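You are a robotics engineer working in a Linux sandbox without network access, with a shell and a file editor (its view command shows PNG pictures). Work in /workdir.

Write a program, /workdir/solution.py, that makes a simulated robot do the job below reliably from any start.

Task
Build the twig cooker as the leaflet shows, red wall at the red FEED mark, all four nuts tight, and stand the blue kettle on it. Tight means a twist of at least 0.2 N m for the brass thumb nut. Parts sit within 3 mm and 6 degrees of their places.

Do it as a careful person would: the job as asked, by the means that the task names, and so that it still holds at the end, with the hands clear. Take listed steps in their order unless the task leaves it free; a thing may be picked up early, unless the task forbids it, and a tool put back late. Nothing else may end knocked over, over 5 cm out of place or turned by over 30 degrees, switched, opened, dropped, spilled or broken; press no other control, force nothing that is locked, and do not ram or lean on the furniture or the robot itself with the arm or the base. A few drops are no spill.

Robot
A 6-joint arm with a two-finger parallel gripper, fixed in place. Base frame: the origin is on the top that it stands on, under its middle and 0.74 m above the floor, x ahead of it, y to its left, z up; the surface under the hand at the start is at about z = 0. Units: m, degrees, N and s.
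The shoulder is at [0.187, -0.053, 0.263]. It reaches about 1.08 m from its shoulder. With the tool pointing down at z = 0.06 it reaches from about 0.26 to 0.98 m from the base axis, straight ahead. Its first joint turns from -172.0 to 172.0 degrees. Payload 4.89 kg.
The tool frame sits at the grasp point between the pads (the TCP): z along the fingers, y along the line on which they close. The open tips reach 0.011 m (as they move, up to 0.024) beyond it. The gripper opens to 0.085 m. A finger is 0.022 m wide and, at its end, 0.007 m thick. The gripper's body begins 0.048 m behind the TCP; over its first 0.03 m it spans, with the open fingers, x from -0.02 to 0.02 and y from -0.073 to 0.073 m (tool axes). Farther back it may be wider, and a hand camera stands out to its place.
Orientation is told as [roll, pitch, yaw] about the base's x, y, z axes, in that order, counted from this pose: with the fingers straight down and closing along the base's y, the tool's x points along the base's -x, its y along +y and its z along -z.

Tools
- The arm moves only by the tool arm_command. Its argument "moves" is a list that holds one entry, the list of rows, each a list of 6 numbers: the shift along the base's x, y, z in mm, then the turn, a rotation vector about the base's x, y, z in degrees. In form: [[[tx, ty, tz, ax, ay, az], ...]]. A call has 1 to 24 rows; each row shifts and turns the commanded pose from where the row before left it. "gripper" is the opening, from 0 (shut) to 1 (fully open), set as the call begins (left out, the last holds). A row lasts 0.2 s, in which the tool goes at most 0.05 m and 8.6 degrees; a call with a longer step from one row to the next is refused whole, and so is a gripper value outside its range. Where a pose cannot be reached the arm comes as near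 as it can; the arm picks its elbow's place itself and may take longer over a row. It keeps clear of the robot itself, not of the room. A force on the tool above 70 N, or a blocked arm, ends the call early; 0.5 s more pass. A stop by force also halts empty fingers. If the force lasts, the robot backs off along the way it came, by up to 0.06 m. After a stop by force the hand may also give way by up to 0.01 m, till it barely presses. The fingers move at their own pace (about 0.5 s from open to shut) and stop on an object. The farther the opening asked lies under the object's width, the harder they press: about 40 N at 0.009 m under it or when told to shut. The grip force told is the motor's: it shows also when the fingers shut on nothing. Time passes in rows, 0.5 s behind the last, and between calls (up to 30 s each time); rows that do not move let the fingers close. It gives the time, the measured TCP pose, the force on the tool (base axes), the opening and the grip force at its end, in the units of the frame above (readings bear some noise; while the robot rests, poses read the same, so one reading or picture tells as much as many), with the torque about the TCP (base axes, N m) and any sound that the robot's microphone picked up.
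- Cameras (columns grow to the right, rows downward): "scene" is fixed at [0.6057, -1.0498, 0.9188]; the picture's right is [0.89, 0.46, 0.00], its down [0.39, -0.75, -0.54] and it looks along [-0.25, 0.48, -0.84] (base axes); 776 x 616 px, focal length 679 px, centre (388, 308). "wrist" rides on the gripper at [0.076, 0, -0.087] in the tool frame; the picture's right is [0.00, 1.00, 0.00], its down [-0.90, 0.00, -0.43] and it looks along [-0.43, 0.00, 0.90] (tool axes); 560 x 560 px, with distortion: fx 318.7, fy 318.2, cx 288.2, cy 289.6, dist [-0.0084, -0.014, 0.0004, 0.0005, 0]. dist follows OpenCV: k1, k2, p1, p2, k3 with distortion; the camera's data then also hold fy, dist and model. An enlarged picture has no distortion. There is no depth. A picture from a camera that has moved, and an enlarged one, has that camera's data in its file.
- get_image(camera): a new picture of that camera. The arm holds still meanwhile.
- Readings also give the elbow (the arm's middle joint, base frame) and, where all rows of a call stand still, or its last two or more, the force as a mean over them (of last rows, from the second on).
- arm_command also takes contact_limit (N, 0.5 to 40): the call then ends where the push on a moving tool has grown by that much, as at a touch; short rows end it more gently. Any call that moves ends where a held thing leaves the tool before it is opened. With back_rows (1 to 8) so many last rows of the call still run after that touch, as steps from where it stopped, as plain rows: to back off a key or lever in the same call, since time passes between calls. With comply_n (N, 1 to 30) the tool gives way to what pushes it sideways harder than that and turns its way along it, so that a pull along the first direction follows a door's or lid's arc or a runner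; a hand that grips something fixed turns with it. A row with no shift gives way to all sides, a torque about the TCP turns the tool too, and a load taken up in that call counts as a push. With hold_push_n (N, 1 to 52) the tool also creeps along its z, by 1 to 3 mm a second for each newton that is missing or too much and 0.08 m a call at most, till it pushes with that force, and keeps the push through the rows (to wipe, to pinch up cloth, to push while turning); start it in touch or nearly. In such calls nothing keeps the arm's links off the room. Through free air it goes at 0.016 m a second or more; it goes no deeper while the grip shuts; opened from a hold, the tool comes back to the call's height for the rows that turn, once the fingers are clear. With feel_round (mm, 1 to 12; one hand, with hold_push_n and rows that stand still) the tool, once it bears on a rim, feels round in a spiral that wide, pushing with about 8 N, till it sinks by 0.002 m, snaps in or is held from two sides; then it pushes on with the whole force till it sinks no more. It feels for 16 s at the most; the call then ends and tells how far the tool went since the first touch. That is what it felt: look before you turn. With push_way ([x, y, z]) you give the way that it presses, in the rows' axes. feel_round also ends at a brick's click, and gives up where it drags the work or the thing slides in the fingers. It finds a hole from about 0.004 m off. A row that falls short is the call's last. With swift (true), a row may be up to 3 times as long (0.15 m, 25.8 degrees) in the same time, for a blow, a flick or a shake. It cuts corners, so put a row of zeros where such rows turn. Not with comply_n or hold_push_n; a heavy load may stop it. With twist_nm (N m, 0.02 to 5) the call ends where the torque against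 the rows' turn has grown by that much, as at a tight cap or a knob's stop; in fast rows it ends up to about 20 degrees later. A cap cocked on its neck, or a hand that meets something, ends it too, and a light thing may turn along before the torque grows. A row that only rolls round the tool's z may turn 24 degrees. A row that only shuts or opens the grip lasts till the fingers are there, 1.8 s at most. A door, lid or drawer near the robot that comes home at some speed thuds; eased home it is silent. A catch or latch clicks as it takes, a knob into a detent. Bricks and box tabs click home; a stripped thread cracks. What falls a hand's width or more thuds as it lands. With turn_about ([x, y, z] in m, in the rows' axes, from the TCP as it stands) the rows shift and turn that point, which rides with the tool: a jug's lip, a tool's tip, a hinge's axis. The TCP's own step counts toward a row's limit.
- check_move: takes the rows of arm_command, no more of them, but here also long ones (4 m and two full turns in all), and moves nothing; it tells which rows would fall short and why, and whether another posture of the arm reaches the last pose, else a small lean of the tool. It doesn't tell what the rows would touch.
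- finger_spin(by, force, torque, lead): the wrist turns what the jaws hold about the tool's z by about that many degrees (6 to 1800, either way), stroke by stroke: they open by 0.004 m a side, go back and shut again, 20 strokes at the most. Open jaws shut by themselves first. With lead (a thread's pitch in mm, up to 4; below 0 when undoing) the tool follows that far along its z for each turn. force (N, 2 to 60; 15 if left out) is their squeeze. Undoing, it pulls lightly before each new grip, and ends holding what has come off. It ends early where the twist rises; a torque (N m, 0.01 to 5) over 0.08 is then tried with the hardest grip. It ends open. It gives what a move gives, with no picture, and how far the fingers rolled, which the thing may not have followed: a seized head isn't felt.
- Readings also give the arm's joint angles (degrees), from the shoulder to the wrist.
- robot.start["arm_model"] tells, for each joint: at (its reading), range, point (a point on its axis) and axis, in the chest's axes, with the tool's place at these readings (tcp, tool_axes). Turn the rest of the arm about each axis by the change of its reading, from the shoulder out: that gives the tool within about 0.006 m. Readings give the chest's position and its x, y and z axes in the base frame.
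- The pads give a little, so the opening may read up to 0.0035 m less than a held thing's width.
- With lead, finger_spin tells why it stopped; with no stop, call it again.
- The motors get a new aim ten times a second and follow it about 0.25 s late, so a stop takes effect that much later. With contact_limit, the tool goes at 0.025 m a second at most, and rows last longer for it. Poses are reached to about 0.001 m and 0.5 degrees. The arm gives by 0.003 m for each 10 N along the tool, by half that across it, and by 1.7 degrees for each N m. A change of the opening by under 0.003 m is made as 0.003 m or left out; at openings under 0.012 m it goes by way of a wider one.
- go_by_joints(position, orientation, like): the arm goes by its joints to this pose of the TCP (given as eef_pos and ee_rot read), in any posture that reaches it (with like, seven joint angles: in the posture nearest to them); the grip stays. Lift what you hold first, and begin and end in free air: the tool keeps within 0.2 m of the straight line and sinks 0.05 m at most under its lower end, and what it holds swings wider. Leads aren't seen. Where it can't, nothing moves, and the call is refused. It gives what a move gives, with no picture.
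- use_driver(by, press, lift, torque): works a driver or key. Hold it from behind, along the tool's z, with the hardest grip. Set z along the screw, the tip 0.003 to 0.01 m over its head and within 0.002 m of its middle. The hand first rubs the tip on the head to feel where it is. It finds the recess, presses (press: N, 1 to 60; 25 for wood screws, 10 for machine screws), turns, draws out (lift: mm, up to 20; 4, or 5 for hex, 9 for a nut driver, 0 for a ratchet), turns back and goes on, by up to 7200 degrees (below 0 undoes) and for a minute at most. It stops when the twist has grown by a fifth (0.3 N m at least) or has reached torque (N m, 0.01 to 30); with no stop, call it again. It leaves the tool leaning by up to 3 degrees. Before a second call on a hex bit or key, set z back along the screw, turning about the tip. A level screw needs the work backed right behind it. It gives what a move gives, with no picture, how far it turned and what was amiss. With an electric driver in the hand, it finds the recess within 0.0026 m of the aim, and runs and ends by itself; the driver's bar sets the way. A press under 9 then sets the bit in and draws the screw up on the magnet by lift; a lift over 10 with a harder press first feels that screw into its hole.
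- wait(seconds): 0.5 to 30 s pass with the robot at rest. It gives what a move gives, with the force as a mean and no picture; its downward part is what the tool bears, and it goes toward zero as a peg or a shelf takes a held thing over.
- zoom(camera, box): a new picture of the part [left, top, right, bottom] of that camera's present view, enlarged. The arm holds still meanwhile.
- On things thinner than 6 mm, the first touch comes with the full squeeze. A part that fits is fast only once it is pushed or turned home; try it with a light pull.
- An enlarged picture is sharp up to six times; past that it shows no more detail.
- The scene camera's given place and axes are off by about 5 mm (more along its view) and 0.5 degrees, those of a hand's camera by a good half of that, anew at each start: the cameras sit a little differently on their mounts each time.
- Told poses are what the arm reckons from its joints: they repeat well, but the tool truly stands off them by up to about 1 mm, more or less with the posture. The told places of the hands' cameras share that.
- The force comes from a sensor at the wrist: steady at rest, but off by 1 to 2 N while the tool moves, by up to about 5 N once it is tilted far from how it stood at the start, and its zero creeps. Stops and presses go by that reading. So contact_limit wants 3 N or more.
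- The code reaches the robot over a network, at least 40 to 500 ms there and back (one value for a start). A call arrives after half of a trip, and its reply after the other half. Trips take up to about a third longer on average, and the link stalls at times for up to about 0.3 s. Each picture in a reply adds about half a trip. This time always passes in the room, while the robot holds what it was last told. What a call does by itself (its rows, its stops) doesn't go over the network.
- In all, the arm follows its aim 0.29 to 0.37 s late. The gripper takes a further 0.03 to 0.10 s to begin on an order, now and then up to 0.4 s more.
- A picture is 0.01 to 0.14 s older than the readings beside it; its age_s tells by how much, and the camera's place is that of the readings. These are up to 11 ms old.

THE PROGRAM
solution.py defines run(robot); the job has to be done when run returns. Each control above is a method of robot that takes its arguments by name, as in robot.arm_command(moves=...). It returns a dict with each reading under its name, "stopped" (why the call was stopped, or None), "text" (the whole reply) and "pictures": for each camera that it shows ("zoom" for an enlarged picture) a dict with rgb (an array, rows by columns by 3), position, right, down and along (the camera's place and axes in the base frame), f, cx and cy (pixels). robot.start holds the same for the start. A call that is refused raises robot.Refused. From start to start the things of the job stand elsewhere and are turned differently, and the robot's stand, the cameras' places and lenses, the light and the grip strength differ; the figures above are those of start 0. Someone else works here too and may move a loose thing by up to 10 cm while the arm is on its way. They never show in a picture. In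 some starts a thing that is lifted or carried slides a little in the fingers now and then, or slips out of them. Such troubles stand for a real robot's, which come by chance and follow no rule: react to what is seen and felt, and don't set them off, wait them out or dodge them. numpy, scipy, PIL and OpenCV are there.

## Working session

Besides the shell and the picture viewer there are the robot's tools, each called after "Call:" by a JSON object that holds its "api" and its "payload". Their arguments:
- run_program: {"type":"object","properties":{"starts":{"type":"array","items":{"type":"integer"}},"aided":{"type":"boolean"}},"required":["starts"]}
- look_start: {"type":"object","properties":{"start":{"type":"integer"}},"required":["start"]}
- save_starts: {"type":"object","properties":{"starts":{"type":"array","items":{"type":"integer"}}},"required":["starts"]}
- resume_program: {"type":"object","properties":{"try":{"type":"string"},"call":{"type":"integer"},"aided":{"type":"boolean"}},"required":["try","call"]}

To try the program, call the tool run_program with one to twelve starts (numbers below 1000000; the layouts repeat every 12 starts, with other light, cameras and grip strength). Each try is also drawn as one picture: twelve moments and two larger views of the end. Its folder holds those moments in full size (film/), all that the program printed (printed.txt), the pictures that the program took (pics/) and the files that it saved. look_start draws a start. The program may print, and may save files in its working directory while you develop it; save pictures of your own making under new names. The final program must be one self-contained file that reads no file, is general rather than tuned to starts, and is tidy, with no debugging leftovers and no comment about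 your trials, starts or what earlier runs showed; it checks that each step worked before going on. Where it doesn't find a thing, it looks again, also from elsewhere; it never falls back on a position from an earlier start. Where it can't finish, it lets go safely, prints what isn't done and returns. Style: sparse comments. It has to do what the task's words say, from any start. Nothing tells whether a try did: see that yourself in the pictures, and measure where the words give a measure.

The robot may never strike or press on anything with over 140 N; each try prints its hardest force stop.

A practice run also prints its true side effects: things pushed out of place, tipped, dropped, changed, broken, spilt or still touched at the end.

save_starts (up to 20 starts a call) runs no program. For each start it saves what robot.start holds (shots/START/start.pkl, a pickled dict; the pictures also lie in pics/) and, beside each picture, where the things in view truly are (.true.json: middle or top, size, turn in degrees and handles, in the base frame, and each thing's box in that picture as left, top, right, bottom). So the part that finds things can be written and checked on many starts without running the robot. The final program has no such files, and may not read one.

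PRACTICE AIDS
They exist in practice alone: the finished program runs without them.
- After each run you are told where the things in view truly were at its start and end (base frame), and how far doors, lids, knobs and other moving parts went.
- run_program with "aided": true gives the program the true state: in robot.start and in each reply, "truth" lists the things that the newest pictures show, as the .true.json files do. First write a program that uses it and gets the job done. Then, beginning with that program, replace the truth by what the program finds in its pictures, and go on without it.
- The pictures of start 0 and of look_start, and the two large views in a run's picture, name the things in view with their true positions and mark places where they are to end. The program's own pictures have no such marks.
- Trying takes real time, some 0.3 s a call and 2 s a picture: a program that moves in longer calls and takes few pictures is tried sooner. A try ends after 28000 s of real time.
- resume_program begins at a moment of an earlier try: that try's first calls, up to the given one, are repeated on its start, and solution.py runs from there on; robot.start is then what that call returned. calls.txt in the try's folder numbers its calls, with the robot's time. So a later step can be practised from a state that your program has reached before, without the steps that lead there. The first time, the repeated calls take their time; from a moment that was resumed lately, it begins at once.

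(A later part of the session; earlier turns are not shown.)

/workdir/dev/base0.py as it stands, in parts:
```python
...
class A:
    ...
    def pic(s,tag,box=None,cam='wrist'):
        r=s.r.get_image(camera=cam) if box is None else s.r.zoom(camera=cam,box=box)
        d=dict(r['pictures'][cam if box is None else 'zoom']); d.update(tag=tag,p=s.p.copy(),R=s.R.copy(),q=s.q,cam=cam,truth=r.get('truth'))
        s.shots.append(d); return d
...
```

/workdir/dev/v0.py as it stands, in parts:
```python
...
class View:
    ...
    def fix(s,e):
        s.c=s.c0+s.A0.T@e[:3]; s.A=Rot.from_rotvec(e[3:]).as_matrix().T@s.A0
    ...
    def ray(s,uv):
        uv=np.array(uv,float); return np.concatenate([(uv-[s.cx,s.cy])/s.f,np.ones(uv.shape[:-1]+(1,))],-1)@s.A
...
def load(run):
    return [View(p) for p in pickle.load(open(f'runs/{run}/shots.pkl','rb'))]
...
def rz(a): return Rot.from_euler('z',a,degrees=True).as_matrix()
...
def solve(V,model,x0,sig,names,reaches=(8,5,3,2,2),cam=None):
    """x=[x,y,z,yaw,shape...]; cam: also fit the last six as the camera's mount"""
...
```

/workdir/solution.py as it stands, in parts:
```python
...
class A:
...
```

View /workdir/v/a.png

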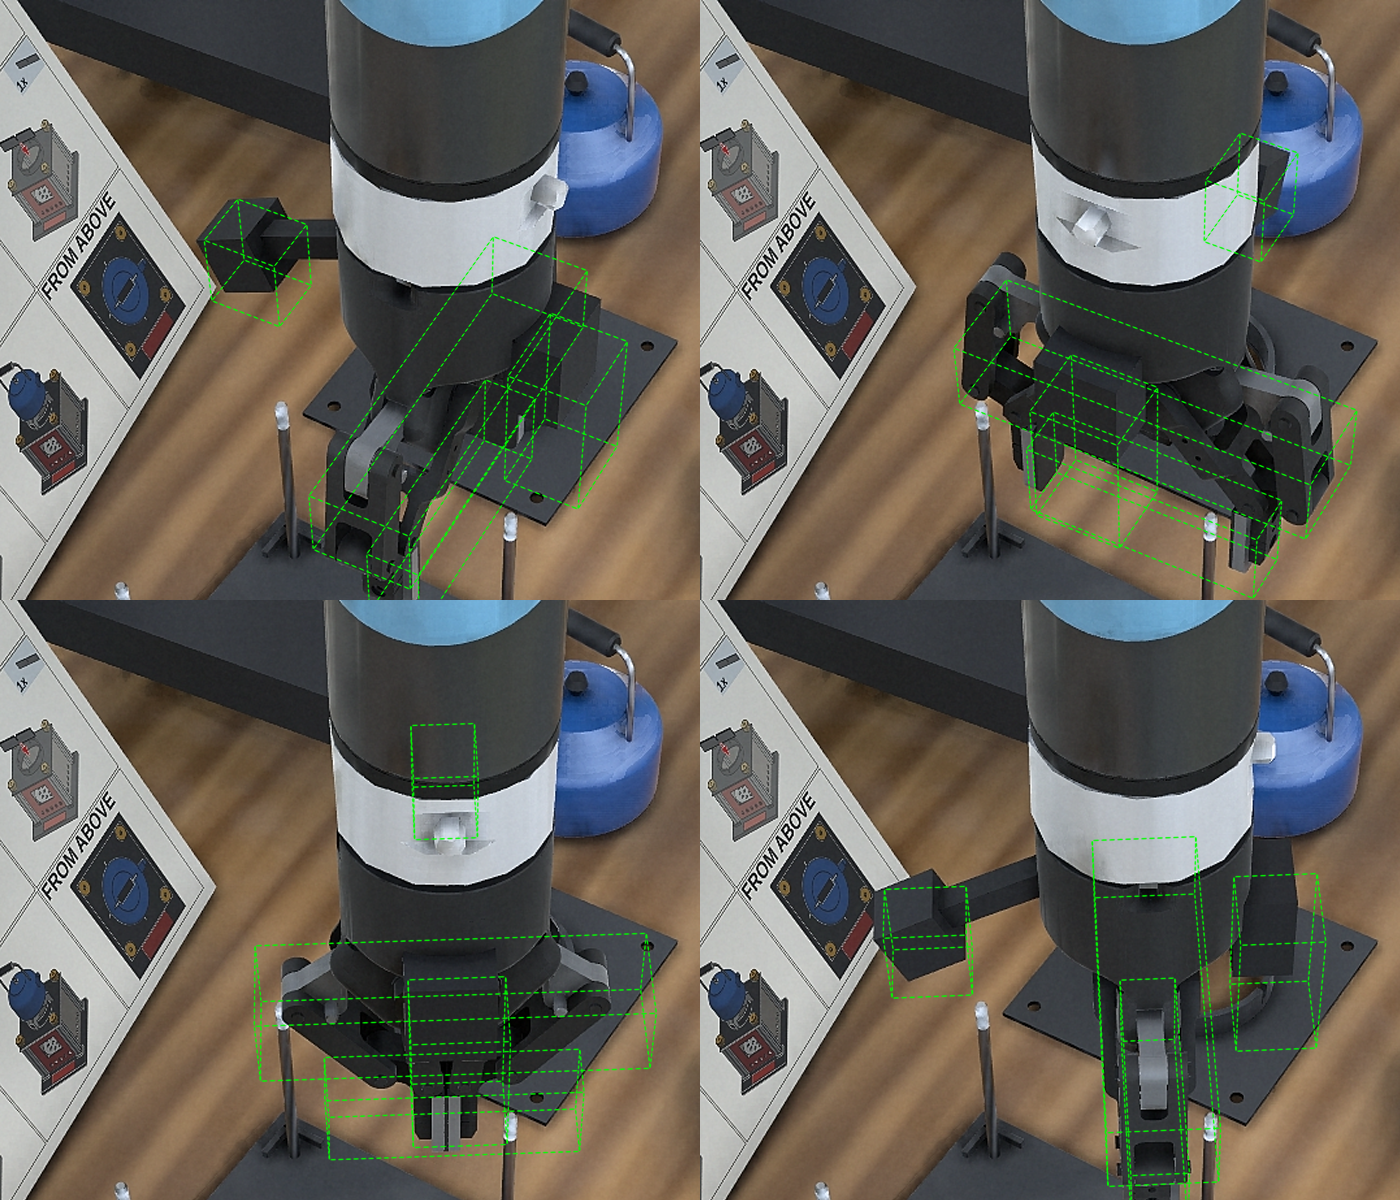

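```bash
cd /workdir; cat > dev/m5.py <<'E'
import sys,json; sys.path.insert(0,'dev')
from v0 import *
R0=np.diag([-1.,1,-1])
def tool(yaw,t=0): return rz(yaw)@Rot.from_euler('y',-t,degrees=True).as_matrix()@R0
def posture(p,R):
    w=p-.242*R[:,2]-[.06,0,.263]; r=np.hypot(*w[:2])
    q1=np.arctan2(w[1],w[0])-np.arcsin(min(1,.134/r)); n=np.array([-np.sin(q1),np.cos(q1),0]); u=np.cross(R[:,2],n); u/=np.linalg.norm(u)
    return np.degrees(q1),np.linalg.norm(w-.1*u-.134*n),np.degrees(np.arctan2(R[:,1]@u,-R[:,0]@u))
print(posture(np.array([.2998,-.5494,.399]),tool(0,-25)),np.sqrt(.425**2+.392**2+2*.425*.392*np.cos(np.radians(74.6))))
for s in range(12):
    T=json.load(open(f'shots/{s}/pics/000_scene.true.json'))['things']; out=[]
    for t in T:
        if t['name'] in('grooved post','fire grate','pot bar','blue billy kettle','feed wall'):
            o=[]
            z={'grooved post':.1,'fire grate':.035,'pot bar':.045,'blue billy kettle':.115,'feed wall':.11}[t['name']]
            for up in (.03,.14):
                o.append(next((k for k in range(0,70,3) for y in range(0,360,90 if 'post' in t['name'] else 10 if 'grate' in t['name'] else 180) if all(posture(np.r_[t['centre'][:2],zz],tool(t['yaw']+y,k))[1]<.808 for zz in(z,z+up))),None))
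            out.append(f"{t['name'].split()[-1]} {o}")
    print(s,'; '.join(out))
V=load('006_start0'); ims=[]
def boxes(w):
    t=.024-.013*(w/.085)**2.5; h=w/2
    B=[((-.012,h,t-.04),(.012,h+.014,t+.001)),((-.016,h+.004,t-.07),(.016,h+.024,t-.027)),((-.02,h*.6,-.09),(.02,h*.5+.045,t-.045)),((-.02,0,-.09),(.02,.075,-.045))]
    B=np.array(B); M=B[:,::-1].copy(); M[...,1]*=-1; M[...,0]=B[...,0]; M[...,2]=B[...,2]
    return np.vstack([B,M])
for v,w in zip(V,(.085,.051,.025,0)):
    v.fix(np.load('dev/fix0.npy')); R,p=v.pic['R'],v.pic['p']
    u,vv=np.meshgrid(np.arange(560),np.arange(560)); d=v.ray(np.stack([u,vv],-1))@R; c=(v.c-p)@R
    m=np.zeros((560,560),bool)
    for lo,hi in boxes(w):
        a=(lo-c)/d;b=(hi-c)/d; m|=np.minimum(a,b).max(-1)<np.maximum(a,b).min(-1)
    im=np.clip(v.img*1.8,0,255).astype(np.uint8); im[cv2.Canny(m.astype(np.uint8)*255,1,2)>0]=(0,255,0); ims.append(im[280:,:,::-1])
cv2.imwrite('v/a.png',np.vstack([np.hstack(ims[:2]),np.hstack(ims[2:])]))
E
python dev/m5.py
```

```text
(np.float64(-70.04178649874352), np.float64(0.6505900104480814), np.float64(-68.1647321927052)) 0.6502094265285645
0 post [33, 39]; post [18, 24]; post [15, 21]; post [3, 9]; wall [0, 0]; grate [0, 0]; bar [0, 0]; bar [0, 0]; kettle [0, 0]
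1 post [24, 30]; post [12, 15]; post [15, 21]; post [3, 9]; wall [0, 0]; grate [0, 0]; bar [0, 0]; bar [0, 0]; kettle [0, 0]
2 post [0, 0]; post [0, 0]; post [0, 0]; post [0, 0]; wall [0, 0]; grate [0, 0]; bar [0, 0]; bar [0, 0]; kettle [0, 0]
3 post [0, 0]; post [0, 0]; post [0, 0]; post [0, 0]; wall [0, 0]; grate [0, 0]; bar [0, 0]; bar [0, 0]; kettle [0, 0]
4 post [9, 12]; post [0, 0]; post [6, 12]; post [0, 0]; wall [0, 0]; grate [0, 0]; bar [0, 0]; bar [0, 0]; kettle [0, 0]
5 post [0, 0]; post [0, 0]; post [0, 0]; post [0, 0]; wall [0, 0]; grate [6, 9]; bar [0, 0]; bar [0, 0]; kettle [0, 0]
6 post [27, 30]; post [12, 18]; post [12, 18]; post [0, 6]; wall [0, 0]; grate [0, 0]; bar [0, 0]; bar [0, 0]; kettle [0, 0]
7 post [15, 21]; post [3, 9]; post [12, 18]; post [0, 6]; wall [0, 0]; grate [0, 0]; bar [0, 0]; bar [0, 0]; kettle [0, 0]
8 post [30, 33]; post [15, 21]; post [12, 18]; post [0, 6]; wall [0, 0]; grate [0, 0]; bar [0, 0]; bar [0, 0]; kettle [0, 0]
9 post [6, 9]; post [0, 0]; post [3, 9]; post [0, 0]; wall [0, 0]; grate [0, 0]; bar [0, 0]; bar [0, 0]; kettle [0, 0]
10 post [12, 15]; post [0, 6]; post [9, 15]; post [0, 3]; wall [0, 0]; grate [0, 0]; bar [0, 0]; bar [0, 0]; kettle [0, 0]
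11 post [12, 15]; post [0, 6]; post [15, 18]; post [3, 9]; wall [0, 0]; grate [0, 0]; bar [0, 0]; bar [0, 0]; kettle [0, 0]
```

View /workdir/v/a.png

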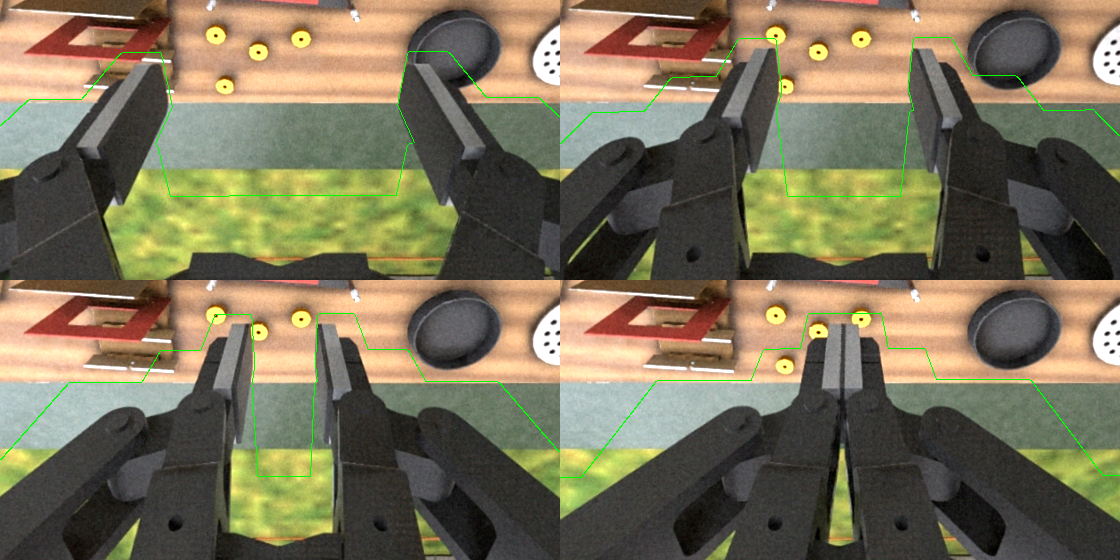

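```bash
cd /workdir; mkdir -p src; cat > src/a_geo.py <<'E'
"""Builds the twig cooker as its leaflet shows and stands the kettle on it.

Poses are 4 x 4 matrices in the base frame. A part's frame lies at the middle of its underside.
"""
import cv2
import numpy as np
from scipy.ndimage import gaussian_filter1d
from scipy.spatial.transform import Rotation

UP = np.array([0.0, 0.0, 1.0])


class Trouble(Exception):
    """A step did not work."""


def pose(x=0.0, y=0.0, z=0.0, yaw=0.0, pitch=0.0, roll=0.0):
    T = np.eye(4)
    T[:3, :3] = Rotation.from_euler('xyz', [roll, pitch, yaw], degrees=True).as_matrix()
    T[:3, 3] = x, y, z
    return T


def nudge(v):
    T = np.eye(4)
    T[:3, :3] = cv2.Rodrigues(np.array(v[3:6], float))[0]
    T[:3, 3] = v[:3]
    return T


def moved(T, shift):
    T = T.copy()
    T[:3, 3] += shift
    return T


def apply(T, points):
    return np.asarray(points, float) @ T[:3, :3].T + T[:3, 3]


def turn_between(A, B):
    return Rotation.from_matrix(B[:3, :3] @ A[:3, :3].T).as_rotvec(degrees=True)


def yaw_of(T):
    return np.degrees(np.arctan2(-T[0, 1], T[1, 1]))


def apart(A, B):
    return norm(A[:2, 3] - B[:2, 3])


def corners(hx, hy, z0, z1):
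    return np.array([[x, y, z] for x in (-hx, hx) for y in (-hy, hy) for z in (z0, z1)])


inv, norm = np.linalg.inv, np.linalg.norm
DOWN = np.diag([-1.0, 1.0, -1.0, 1.0])
CAMERA = pose(0.076, 0, -0.087, pitch=-25.5) @ pose(yaw=90)


def hand_boxes(width):
    """Boxes in the tool frame that hold the fingers, the body and (last) the camera."""
    tip, h = 0.024 - 0.013 * (max(width, 0) / 0.085) ** 2.5, width / 2
    finger = [((-0.012, h, tip - 0.04), (0.012, h + 0.014, tip)),
              ((-0.016, h + 0.004, tip - 0.07), (0.016, h + 0.022, tip - 0.03)),
              ((-0.02, h * 0.6, -0.09), (0.02, h * 0.5 + 0.04, tip - 0.052)),
              ((-0.02, 0, -0.09), (0.02, 0.073, -0.048))]
    other = [((a[0], -b[1], a[2]), (b[0], -a[1], b[2])) for a, b in finger]
    rest = [((-0.048, -0.038, -0.24), (0.038, 0.038, -0.075)), ((0.04, -0.013, -0.13), (0.1, 0.013, -0.083))]
    return np.array(finger + other + rest)


def clearance(tool, width, points):
    if not len(points):
        return 1.0
    boxes, q = hand_boxes(width), apply(inv(tool), points)[:, None]
    return norm(np.maximum(np.maximum(boxes[:, 0] - q, q - boxes[:, 1]), 0), axis=2).min()


E
cat > src/b_models.py <<'E'
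# Outlines. A row is a piece of edge: middle, run, outward direction, and the colour mix that is
# greater inside than outside (all zero: any contrast). They depend on the eye's place in the part's frame.

GREY, STEEL, RED, BRASS, BLUE, LIGHT, ANY = np.array(
    [(-0.7, 0, 0.7), (0, 0, 1), (0.7, -0.7, 0), (0, 0.7, -0.7), (-0.5, 0, 0.5), (0.4, 0.4, 0.2), (0, 0, 0)])
ROD, ROD_TOP, FLOOR, POST_TOP, PLATE_TOP = 0.065, 0.129, 0.012, 0.112, 0.1145
RODS = [(-ROD, ROD), (ROD, ROD), (ROD, -ROD), (-ROD, -ROD)]


def line(a, b, out, hue, n):
    a, b = np.array(a, float), np.array(b, float)
    return np.c_[a + np.outer((np.arange(n) + 0.5) / n, b - a), np.tile(np.r_[(b - a) / n, out, hue], (n, 1))]


def ring(x, y, z, r, hue, n):
    a = (np.arange(n) + 0.5) * 2 * np.pi / n
    out = np.c_[np.cos(a), np.sin(a), 0 * a]
    return np.c_[out * r + (x, y, z), np.cross(UP, out) * 2 * np.pi * r / n, out, np.tile(hue, (n, 1))]


def rectangle(y, z, hx, hy, hue, nx, ny, part=0.9):
    return np.vstack([line((-hx * part, y + s * hy, z), (hx * part, y + s * hy, z), (0, s, 0), hue, nx) for s in (1, -1)]
                     + [line((s * hx, y - hy * part, z), (s * hx, y + hy * part, z), (s, 0, 0), hue, ny) for s in (1, -1)])


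def tube(a, b, r, hue, n, eye):
    a, b = np.array(a, float), np.array(b, float)
    out = np.cross(b - a, eye - a)
    out /= norm(out)
    return np.vstack([line(a + s * r * out, b + s * r * out, s * out, hue, n) for s in (1, -1)])


def facing(edges, eye):
    return ((eye - edges[:, :3]) * edges[:, 6:9]).sum(1) > 0


def lowered(edges, which, z):
    edges[which, 2] = z
    return edges


def turned(edges, T):
    return np.c_[apply(T, edges[:, :3]), edges[:, 3:6] @ T[:3, :3].T, edges[:, 6:9] @ T[:3, :3].T, edges[:, 9:]]


def label_edges(eye):
    return rectangle(-0.0931, FLOOR, 0.0452, 0.01315, RED, 20, 6)


def base_edges(eye):
    base = rectangle(-0.011, 0.01, 0.0881, 0.0991, GREY, 12, 12)
    return np.vstack([label_edges(eye), lowered(base, facing(base, eye), 0.005)])


def rod_edges(eye):
    edges = []
    for x, y in RODS:
        top = ring(x, y, 0.1287, 0.0021, STEEL, 12)
        edges += [tube((x, y, 0.119), (x, y, 0.127), 0.003, STEEL, 4, eye), top[(eye - (x, y, 0)) @ top[:, 6:9].T < -0.03]]
    return np.vstack(edges)


def hearth_edges(eye):
    return np.vstack([base_edges(eye), rod_edges(eye)])


def post_edges(eye):
    side = np.vstack([line((0.01, s * 0.0026, 0.1), (0.01, s * 0.009, 0.1), (1, 0, 0), STEEL, 2) for s in (1, -1)]
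                     + [line((0.00325, -0.0025, 0.1), (0.00325, 0.0025, 0.1), (1, 0, 0), -STEEL, 2)])
    return np.vstack([turned(side, pose(yaw=a)) for a in (0, 90, 180, 270)])


def pan_edges(eye):
    rim = ring(0, 0, 0.024, 0.0577, GREY, 48)
    return lowered(rim, facing(rim, eye), 0)


def grate_edges(eye):
    holes = [ring(r * np.cos(a), r * np.sin(a), 0.009, 0.0042, -STEEL, 4)
             for n, r in ((14, 0.041), (8, 0.026)) for a in np.arange(n) * 2 * np.pi / n]
    return np.vstack([ring(0, 0, 0.009, 0.058, STEEL, 48)] + holes)


def wall_edges(eye):
    return rectangle(0, 0.099, 0.0582, 0.00105, STEEL, 20, 2)


def feed_wall_edges(eye):
    return rectangle(0, 0.099, 0.0582, 0.00105, LIGHT, 20, 2)


def plate_edges(eye):
    rim, flue = rectangle(0, 0.0022, 0.0781, 0.0781, GREY, 14, 14), ring(0, 0, 0, 0.0417, -GREY, 36)
    return np.vstack([lowered(rim, facing(rim, eye), 0), lowered(flue, facing(flue, eye), 0.019)])


def nut_edges(eye):
    return np.vstack([ring(0, 0, 0.018, 0.012, BRASS, 24), ring(0, 0, 0.018, 0.0032, -BRASS, 12)])


def bar_edges(eye):
    return rectangle(0, 0.024, 0.06, 0.0015, STEEL, 20, 2)


def kettle_edges(eye):
    return tube((-0.02, 0, 0.112), (0.02, 0, 0.112), 0.007, ANY, 8, eye)


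E
cat > src/c_vision.py <<'E'
class View:
    """A picture with its camera's pose, and with the hand that hides part of it."""

    def __init__(self, picture, mount=np.eye(4), tool=None, width=0.0):
        rgb = picture['rgb']
        self.f, self.centre = picture['f'], np.array([picture['cx'], picture['cy']]) - 0.5
        if picture.get('dist') is not None:
            K = np.array([[self.f, 0, self.centre[0]], [0, self.f, self.centre[1]], [0, 0, 1]])
            told = K * [1, 1, 1]
            told[1, 1] = picture.get('fy', self.f)
            rgb = cv2.undistort(rgb, told, np.array(picture['dist'], float), None, K)
        self.rgb = rgb.astype(np.float32)
        u, _, vt = np.linalg.svd(np.c_[picture['right'], picture['down'], picture['along']])
        self.told = np.eye(4)
        self.told[:3, :3], self.told[:3, 3] = u @ vt, picture['position']
        self.camera, self.tool, self.width = self.told @ mount, tool, width

    def project(self, points, camera=None):
        camera = self.camera if camera is None else camera
        q = (points - camera[:3, 3]) @ camera[:3, :3]
        return q[..., :2] / np.maximum(q[..., 2:], 1e-3) * self.f + self.centre

    def sample(self, uv):
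        uv = uv.astype(np.float32)
        return cv2.remap(self.rgb, uv[..., 0], uv[..., 1], cv2.INTER_LINEAR, borderMode=cv2.BORDER_REPLICATE)

    def sees(self, points):
        uv = self.project(points)
        seen = ((uv > 4) & (uv < np.array(self.rgb.shape[1::-1]) - 5)).all(-1)
        if self.tool is not None:
            back = inv(self.tool)
            eye = apply(back, self.camera[:3, 3])
            rays = apply(back, points) - eye + 1e-9
            for low, high in hand_boxes(self.width)[:-2]:
                a, b = (low - eye) / rays, (high - eye) / rays
                seen &= np.minimum(a, b).max(-1) > np.minimum(np.maximum(a, b).min(-1), 1)
        return seen

    def outline(self, model, T):
        edges = model(apply(inv(T), self.camera[:3, 3]))
        return edges[self.sees(apply(T, edges[:, :3]))]

    def match(self, edges, T, reach):
        """For each piece of edge: the best step in the picture within reach pixels, its normal and weight."""
        edges = turned(edges, T)
        uv = self.project(edges[:, :3])
        run = self.project(edges[:, :3] + edges[:, 3:6] / 2) - uv
        normal = run[:, ::-1] * (1, -1) / (norm(run, axis=1, keepdims=True) + 1e-9)
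        normal *= np.sign(((self.project(edges[:, :3] + edges[:, 6:9] * 1e-4) - uv) * normal).sum(1, keepdims=True))
        across, along = np.arange(-int(reach) - 5, int(reach) + 5.1, 0.5), np.linspace(-0.8, 0.8, 7)
        grid = uv[:, None, None] + across[:, None] * normal[:, None, None] + along[:, None, None] * run[:, None, None]
        profile = self.sample(grid.reshape(len(uv), -1, 2)).reshape(len(uv), len(along), -1, 3).mean(1)
        slope = -2 * gaussian_filter1d(profile, 1.8, axis=1, order=1)
        step = np.where(edges[:, 9:].any(1)[:, None], (slope * edges[:, None, 9:]).sum(2), norm(slope, axis=2) * 0.7)
        peak = (step[:, 1:-1] >= step[:, :-2]) & (step[:, 1:-1] > step[:, 2:])
        j = (peak * step[:, 1:-1].clip(0) ** 0.5 * np.exp(-(across[1:-1] / reach) ** 2)).argmax(1) + 1
        a, b, c = (step[np.arange(len(j)), j + k] for k in (-1, 0, 1))
        shift = across[j] + np.clip((a - c) / np.minimum(a - 2 * b + c, -1e-6) / 4, -0.5, 0.5)
        return uv + normal * shift[:, None], normal, np.clip((b - 1) / 3, 0, 1)


def fit(views, model, T, spread, reach=0.004, mount=None):
    """Lays a model's edges on the pictures' edges. spread: how far each of the part's six freedoms may be off.

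    Gives the pose and the share of the outline that was met; with mount, also fits the camera's mount.
    """
    spread = np.r_[spread[:3], np.radians(spread[3:])]
    if mount is not None:
        spread = np.r_[spread, 0.003, 0.003, 0.005, 0.006, 0.006, 0.006]
    x, share = np.zeros(len(spread)), 0.0

    def misses(x):
        at, fix = T @ nudge(x * spread), None if mount is None else mount @ nudge((x * spread)[6:])
        return np.concatenate([((view.project(apply(at, points), None if fix is None else view.told @ fix) - uv) * normal).sum(1)
                               for view, points, uv, normal, _, _ in found])

    for k in (1, 1, 0.6, 0.35, 0.2, 0.1, 0.1):
        at, found = T @ nudge(x * spread), []
        for view in views:
            edges = view.outline(model, at)
            if len(edges):
                pixels = view.f / norm(apply(at, edges[:, :3].mean(0)) - view.camera[:3, 3])
                near = max(2.0, reach * k * pixels)
                found.append((view, edges[:, :3], *view.match(edges, at, near), np.full(len(edges), near / 3)))
        if sum(len(f[1]) for f in found) < 8:
            return (T, 0.0) if mount is None else (T, 0.0, mount)
        weight, scale = (np.concatenate([f[i] for f in found]) for i in (4, 5))
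        for _ in range(3):
            r = misses(x)
            J = np.array([(misses(x + d) - r) / 1e-3 for d in np.eye(len(x)) * 1e-3]).T
            w = weight / (scale ** 2 + r ** 2)
            x -= np.linalg.solve(J.T * w @ J + np.eye(len(x)), J.T * w @ r + x)
        share = np.mean((abs(misses(x)) < 1.5) & (weight > 0.2))
        if mount is not None:
            for view in views:
                view.camera = view.told @ mount @ nudge((x * spread)[6:])
    at = T @ nudge(x * spread)
    return (at, share) if mount is None else (at, share, mount @ nudge((x * spread)[6:]))


E
cat > src/d_arm.py <<'E'
def posture(T):
    """First joint, distance from shoulder to wrist, and last joint for a tool pose."""
    wrist = T[:3, 3] - 0.242 * T[:3, 2] - (0.06, 0, 0.263)
    first = np.arctan2(wrist[1], wrist[0]) - np.arcsin(min(1, 0.134 / norm(wrist[:2])))
    side = np.array([-np.sin(first), np.cos(first), 0])
    out = np.cross(T[:3, 2], side)
    out /= norm(out)
    last = np.arctan2(T[:3, 1] @ out, -T[:3, 0] @ out)
    return np.degrees(first), norm(wrist - 0.1 * out - 0.134 * side), np.degrees(last)


def in_reach(T):
    _, stretch, last = posture(T)
    wrist = T[:3, 3] - 0.242 * T[:3, 2]
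    return 0.17 < stretch < 0.808 and abs(last) < 160 and norm(wrist[:2] - (0.06, 0)) > 0.255


def lean_and_yaw(T):
    """The tool's lean as a rotation vector, and its yaw counted the way that the last joint turns."""
    axis = np.cross(-UP, T[:3, 2])
    lean = axis / (norm(axis) + 1e-12) * np.arccos(np.clip(-T[2, 2], -1, 1))
    yaw = yaw_of(inv(nudge(np.r_[0, 0, 0, lean])) @ T)
    first, _, last = posture(T)
    return np.r_[lean, yaw + 360 * round((first - last - yaw) / 360)]


class Arm:
    def __init__(self, robot):
        self.robot, self.mount = robot, np.eye(4)
        self.note(robot.start)

    def note(self, reply):
        roll, pitch, yaw = reply['ee_rot']
        self.at = pose(*reply['eef_pos'], yaw, pitch, roll) @ DOWN
        self.force, self.width = np.array(reply['wrist_force']), reply['grip_width']
        self.reply = reply
        return reply['stopped']

    def send(self, rows, **options):
        for i in range(0, len(rows), 24):
            stopped = self.note(self.robot.arm_command(moves=[np.array(rows[i:i + 24], float).tolist()], **options))
            log('send', len(rows[i:i + 24]), options, self.at[:3, 3], 'F', self.force, 'w', self.width, 'stop', stopped)  # DEV
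            if stopped:
                return stopped
        return None

    def rows_to(self, T, pace):
        a, b = lean_and_yaw(self.at), lean_and_yaw(T)
        way, turn = T[:3, 3] - self.at[:3, 3], np.degrees(norm((b - a)[:3])) + abs(b[3] - a[3])
        n = int(max(norm(way) / pace, turn / 7.5)) + 1
        steps = np.r_[0.5, np.ones(n), 0.5] if n > 2 else np.ones(n)
        rows, last = [], self.at
        for t in np.cumsum(steps) / steps.sum():
            c = a + (b - a) * t
            here = moved(nudge(np.r_[0, 0, 0, c[:3]]) @ pose(yaw=c[3]) @ DOWN, self.at[:3, 3] + way * t)
            rows.append(np.r_[(here - last)[:3, 3] * 1000, turn_between(last, here)])
            last = here
        return rows

    def can_go(self, T):
        rows = np.array(self.rows_to(T, 0.04))
        rows = [part.sum(0).tolist() for part in np.array_split(rows, min(len(rows), 24))]
        return 'fall short' not in self.robot.check_move(moves=[rows])['text']

    def go(self, T, pace=0.035, **options):
        stopped = self.send(self.rows_to(T, pace), **options)
        if stopped or norm(self.at[:3, 3] - T[:3, 3]) > 0.01:
            raise Trouble(f'the arm did not get to {T[:3, 3].round(3)}: {stopped}')

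    def travel(self, T, height, **options):
        """Up to height, across and down."""
        start, end = (moved(A, UP * max(0, height - A[2, 3])) for A in (self.at, T))
        if start[2, 3] > self.at[2, 3] + 0.003:
            self.go(start)
        self.go(end, **options)
        if end[2, 3] > T[2, 3] + 0.001:
            self.go(T)

    def shift(self, way, step, **options):
        n = int(np.ceil(norm(way) / step - 1e-6)) or 1
        return self.send([np.r_[np.array(way) * 1000 / n, 0, 0, 0]] * n, **options)

    def line_up(self, T, point, within):
        """Brings a point that rides with the tool to its place, from above, so that the joints' play is taken up."""
        for _ in range(8):
            off, turn = apply(T, point) - apply(self.at, point), turn_between(self.at, T)
            if _ and norm(off[:2]) < within and norm(turn) < 0.35 and abs(off[2]) < 0.002:
                break
            turn *= norm(turn) > 0.2
            off -= np.cross(np.radians(turn), self.at[:3, :3] @ point)
            gain = 1 if _ < 2 else 0.7
            self.send([np.r_[off * gain * 1000 + UP * 6, turn * gain]] + [(0, 0, -2, 0, 0, 0)] * 3)
        log('lined up', _, off * 1000, turn)  # DEV

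    def grip(self, width):
        self.send([np.zeros(6)] * 3, gripper=float(np.clip(width / 0.085, 0, 1)))

    def look(self, points=None):
        """A picture from the hand, enlarged round the points."""
        box = [0, 0, 560, 560]
        if points is not None:
            q = apply(inv(self.at @ CAMERA), points)
            uv = np.clip(q[:, :2] / np.maximum(q[:, 2:], 0.01) * 319 + 289, 0, 560)
            half = np.clip(np.ptp(uv, axis=0).max() / 2 + 14, 60, 280)
            middle = np.clip((uv.min(0) + uv.max(0)) / 2, half, 560 - half)
            box = [int(v) for v in np.r_[middle - half, middle + half]]
        if box[2] - box[0] > 500:
            picture = self.robot.get_image(camera='wrist')['pictures']['wrist']
        else:
            picture = self.robot.zoom(camera='wrist', box=box)['pictures']['zoom']
        keep(picture, self)  # DEV
        return View(picture, self.mount, self.at, self.width)


E
cat > src/dev.py <<'E'
import pickle, os
np.set_printoptions(precision=4, suppress=True, linewidth=200)
SHOTS = []
CALLS = [0]


def log(*a):
    print(f'[{CALLS[0]}]', *a)


def show(T):
    return f'({T[0,3]*1000:.2f} {T[1,3]*1000:.2f} {T[2,3]*1000:.2f} | ' + ' '.join(f'{v:.2f}' for v in Rotation.from_matrix(T[:3, :3]).as_euler('xyz', degrees=True)) + ')'


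def keep(picture, arm):
    d = {k: v for k, v in picture.items() if k != 'rgb'}
    SHOTS.append(dict(picture=d, mount=arm.mount, tool=arm.at, width=arm.width, call=CALLS[0], fits=[]))


def tag(name, T, share=None):
    log('fit', name, show(T), share if share is None else round(share, 2), 'shot', len(SHOTS) - 1)
    if SHOTS:
        SHOTS[-1]['fits'].append((name, T, share))


class Counted:
    def __init__(self, robot):
        self._r = robot
        self.start, self.Refused = robot.start, robot.Refused

    def __getattr__(self, name):
        def call(**k):
            CALLS[0] += 1
            r = getattr(self._r, name)(**k)
            if name in ('zoom', 'get_image'):
                LAST[:] = [r['pictures']]
            extra = [l for l in r['text'].split('\n') if l.split(':')[0] not in KNOWN]
            if extra and name not in ('zoom', 'get_image', 'check_move'):
                log('   >>', name, ' | '.join(extra)[:400])
            return r
        return call


LAST = []
KNOWN = {'time_s', 'eef_pos', 'ee_rot', 'wrist_force', 'torque', 'grip_width', 'gripper_force', 'joint angles', 'elbow', 'chest position', 'chest axes', "joints allow a turn about the tool's z of"}


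def dump(job=None):
    pickle.dump(SHOTS, open('shots.pkl', 'wb'))


E
cat > dev/e4.py <<'E'
def grasp(x, y, z, yaw, lean):
    return pose(x, y, z, yaw, -lean) @ DOWN @ pose(z=-0.008)

def run(robot):
    robot = Counted(robot)
    try: main(robot)
    finally: dump()

def main(robot):
    arm = Arm(robot)
    H = pose(.267, -.517, 0, 85)
    arm.go(moved(arm.at, UP * (.38 - arm.at[2, 3])))
    views = []
    for x, y, z, yaw, lean in ((0, -.02, .24, 90, 0), (.07, -.06, .22, 180, 0), (-.06, -.08, .22, 270, 0), (-.03, .0, .2, 270, 22), (-.05, -.02, .22, 360, 0), (0.03,0,.2,180,22)):
        T = H @ pose(x, y, z, yaw, -lean) @ DOWN
        log(posture(T), in_reach(T))
        arm.go(T)
        views.append(arm.look(apply(H, np.r_[corners(.09, .11, 0, .01), corners(.07, .07, .13, .13)])))
    H, share, arm.mount = fit(views, hearth_edges, H, (.01, .01, .001, .05, .05, 3), .008, np.eye(4))
    log(show(H), share, show(arm.mount))
    for v in views:
        T, s = fit([v], hearth_edges, H, (.01, .01, .001, .01, .01, 3)); log(show(T), s)
    for (x, y), rod, lean, yaws in (((.315, -.878), 0, 9, (90,)), ((.292, -.922), 1, 21, (90,)), ((.377, -.911), 3, 24, (90,)), ((.353, -.955), 2, 39, (90,))):
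        P = pose(x, y, 0.012, 62)
        G = min((grasp(0, 0, .085, a, lean) for a in (0, 90, 180, 270)), key=lambda G: posture(P @ G)[1])
        arm.travel(moved(P @ G, UP * .05), .24, gripper=.034 / .085)
        v = arm.look(apply(P, corners(.02, .02, .09, .1)))
        P, s = fit([v], post_edges, P, (.005, .005, .0005, .01, .01, 4)); tag('post', P, s)
        arm.go(moved(P @ G, UP * .03))
        arm.shift((P @ G - arm.at)[:3, 3], .005, contact_limit=6)
        v = arm.look(apply(P, corners(.02, .02, .0, .1)))
        P, s = fit([v], post_edges, P, (.005, .005, .0005, .01, .01, 4)); tag('post', P, s)
        arm.grip(0)
        held = inv(arm.at) @ P; log('held', show(held))
        arm.shift(UP * .01, .003)
        v = arm.look(apply(arm.at @ held, corners(.02, .02, .0, .1))); tag('held', arm.at @ held)
        goal = max((H @ pose(*RODS[rod], FLOOR, a) for a in (0, 90, 180, 270)), key=lambda T: (T @ inv(held))[:3, 2] @ H[:3, 1])
        held = inv(G)
        arm.travel(moved(goal @ inv(held), UP * .15), .24)
        v = arm.look(apply(arm.at @ held, corners(.02, .02, -.04, .1))); tag('held', arm.at @ held)
        T, s = fit([v], post_edges, arm.at @ held, (.001, .001, .0005, 1, 1, 1)); tag('post', T, s); log(show(inv(held) @ inv(arm.at) @ T))
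        v = arm.look()
        T, s = fit([v], hearth_edges, H, (.002, .002, .0003, .01, .01, .3)); tag('hearth', T, s)
        arm.line_up(moved(goal @ inv(held), UP * .122), held[:3, 3], .0003)
        v = arm.look(apply(arm.at @ held, corners(.02, .02, -.02, .02))); tag('held', arm.at @ held)
        stop = arm.shift(-UP * .014, .0007, contact_limit=4)
        log('bottom', show(inv(H) @ arm.at @ held))
        if stop:
            arm.send([np.zeros(6)] * 3, hold_push_n=6, feel_round=3, push_way=[0, 0, -1])
            log('bottom', show(inv(H) @ arm.at @ held))
        for _ in range(4):
            arm.shift(-UP * .025, .004, contact_limit=8)
        stop = arm.shift(-UP * .012, .001, contact_limit=6)
        log('bottom', show(inv(H) @ arm.at @ held))
        arm.grip(.034)
        arm.shift(UP * .06, .02)
        v = arm.look(apply(goal, corners(.02, .02, .09, .12)))
        T, s = fit([v], post_edges, goal, (.002, .002, .002, .01, .01, 4)); tag('post', T, s); log(show(inv(goal) @ T))
E
cat src/a_geo.py src/dev.py src/b_models.py src/c_vision.py src/d_arm.py dev/e4.py > solution.py; python -c "
import solution as s
print(s.CAMERA.round(2))"
```

```text
[[ 0.   -0.9  -0.43  0.08]
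 [ 1.    0.    0.    0.  ]
 [ 0.   -0.43  0.9  -0.09]
 [ 0.    0.    0.    1.  ]]
```

Call:
{"api": "run_program", "payload": {"starts": [0]}}

```text
start 0: the program ran to its end; ended at 242 s after 131 calls; force stops 0; side effects: none; picture: runs/007_start0/film.png
truly, at the start (base frame, m): cooker hearth middle [0.278, -0.517, 0.065], turned 85.0 degrees; grooved post middle [0.353, -0.955, 0.062], turned 62.0 degrees; grooved post middle [0.377, -0.911, 0.062], turned 62.0 degrees; grooved post middle [0.292, -0.922, 0.062], turned 62.0 degrees; grooved post middle [0.315, -0.878, 0.062], turned 62.0 degrees; feed wall middle [0.393, -0.727, 0.06], turned 86.0 degrees; vented wall middle [0.343, -0.723, 0.06], turned 86.0 degrees; vented wall middle [0.293, -0.719, 0.06], turned 86.0 degrees; vented wall middle [0.243, -0.715, 0.06], turned 86.0 degrees; ash pan middle [0.446, -0.292, 0.012], turned 84.0 degrees; fire grate middle [0.448, -0.118, 0.014], turned 95.0 degrees; top plate middle [0.239, -0.276, 0.01], turned 87.0 degrees; pot bar middle [0.493, -0.735, 0.022], turned 86.0 degrees; pot bar middle [0.444, -0.731, 0.022], turned 86.0 degrees; blue billy kettle middle [0.198, -0.107, 0.06], turned 167.0 degrees; brass thumb nut middle [0.503, -0.608, 0.009], turned 83.0 degrees
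truly, at the end (base frame, m): cooker hearth middle [0.278, -0.517, 0.065], turned 85.0 degrees; grooved post middle [0.337, -0.457, 0.062], turned -95.0 degrees; grooved post middle [0.326, -0.587, 0.062], turned -95.0 degrees; grooved post middle [0.207, -0.447, 0.062], turned -5.0 degrees; grooved post middle [0.197, -0.576, 0.062], turned -5.0 degrees; feed wall middle [0.393, -0.727, 0.06], turned 86.0 degrees; vented wall middle [0.343, -0.723, 0.06], turned 86.0 degrees; vented wall middle [0.293, -0.719, 0.06], turned 86.0 degrees; vented wall middle [0.243, -0.715, 0.06], turned 86.0 degrees; ash pan middle [0.446, -0.292, 0.012], turned 84.0 degrees; top plate middle [0.239, -0.276, 0.01], turned 87.0 degrees; pot bar middle [0.493, -0.735, 0.022], turned 86.0 degrees; pot bar middle [0.444, -0.731, 0.022], turned 86.0 degrees; blue billy kettle middle [0.198, -0.107, 0.06], turned 167.0 degrees; brass thumb nut middle [0.503, -0.608, 0.009], turned 83.0 degrees; brass thumb nut middle [0.419, -0.613, 0.009], turned 64.0 degrees
he row's line, as far along as the tool got
[122] send 20 {'contact_limit': 4} [ 0.3421 -0.4586  0.2188] F [-0.3 -0.9 -1.7] w 0.0199 stop stopped in row 14: the force on the tool changed by as much as was asked; the commanded pose now lies on the row's line, as far along as the tool got
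[122] bottom (64.51 -63.97 127.19 | -0.44 0.06 179.85)
[123]    >> arm_command mean force: [-0.58, -0.73, -1.24] | the tool went since the first touch: [-0.0011, 0.0003, -0.064]
[123] send 3 {'hold_push_n': 6, 'feel_round': 3, 'push_way': [0, 0, -1]} [ 0.3411 -0.4578  0.1537] F [ 0.3 -0.8 -1.9] w 0.0199 stop None
[123] bottom (66.03 -62.39 62.13 | -0.74 0.52 179.86)
[124] send 7 {'contact_limit': 8} [ 0.3407 -0.4576  0.1284] F [-0.5 -0.7 -1.8] w 0.0199 stop None
[125] send 7 {'contact_limit': 8} [ 0.3405 -0.4577  0.104 ] F [-1.8  2.9  0.1] w 0.0199 stop None
[126]    >> arm_command stopped in row 3: the force on the tool changed by as much as was asked; the commanded pose now lies on the row's line, as far along as the tool got
[126] send 7 {'contact_limit': 8} [ 0.3406 -0.4576  0.1028] F [-0.1 -0.4 -0.6] w 0.0199 stop stopped in row 3: the force on the tool changed by as much as was asked; the commanded pose now lies on the row's line, as far along as the tool got
[127]    >> arm_command stopped in row 3: the force on the tool changed by as much as was asked; the commanded pose now lies on the row's line, as far along as the tool got
[127] send 7 {'contact_limit': 8} [ 0.3406 -0.4576  0.1028] F [-0.4 -0.8 -0.1] w 0.0199 stop stopped in row 3: the force on the tool changed by as much as was asked; the commanded pose now lies on the row's line, as far along as the tool got
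[128]    >> arm_command stopped in row 3: the force on the tool changed by as much as was asked; the commanded pose now lies on the row's line, as far along as the tool got
[128] send 12 {'contact_limit': 6} [ 0.3407 -0.4576  0.1028] F [-0.2 -0.6 -0.5] w 0.0199 stop stopped in row 3: the force on the tool changed by as much as was asked; the commanded pose now lies on the row's line, as far along as the tool got
[128] bottom (66.11 -61.77 11.24 | -0.84 0.44 179.93)
[129]    >> arm_command mean force: [-0.28, -0.54, -1.2]
[129] send 3 {'gripper': 0.4} [ 0.3406 -0.4577  0.1028] F [-0.3 -0.8 -1.2] w 0.0343 stop None
[130] send 3 {} [ 0.3408 -0.4583  0.1626] F [-0.2 -1.  -1.4] w 0.0343 stop None
[131] fit post (337.21 -457.17 11.75 | 0.04 -0.06 -94.74) 0.88 shot 33
[131] (-0.63 -0.43 -0.68 | -0.00 -0.00 0.01)
```

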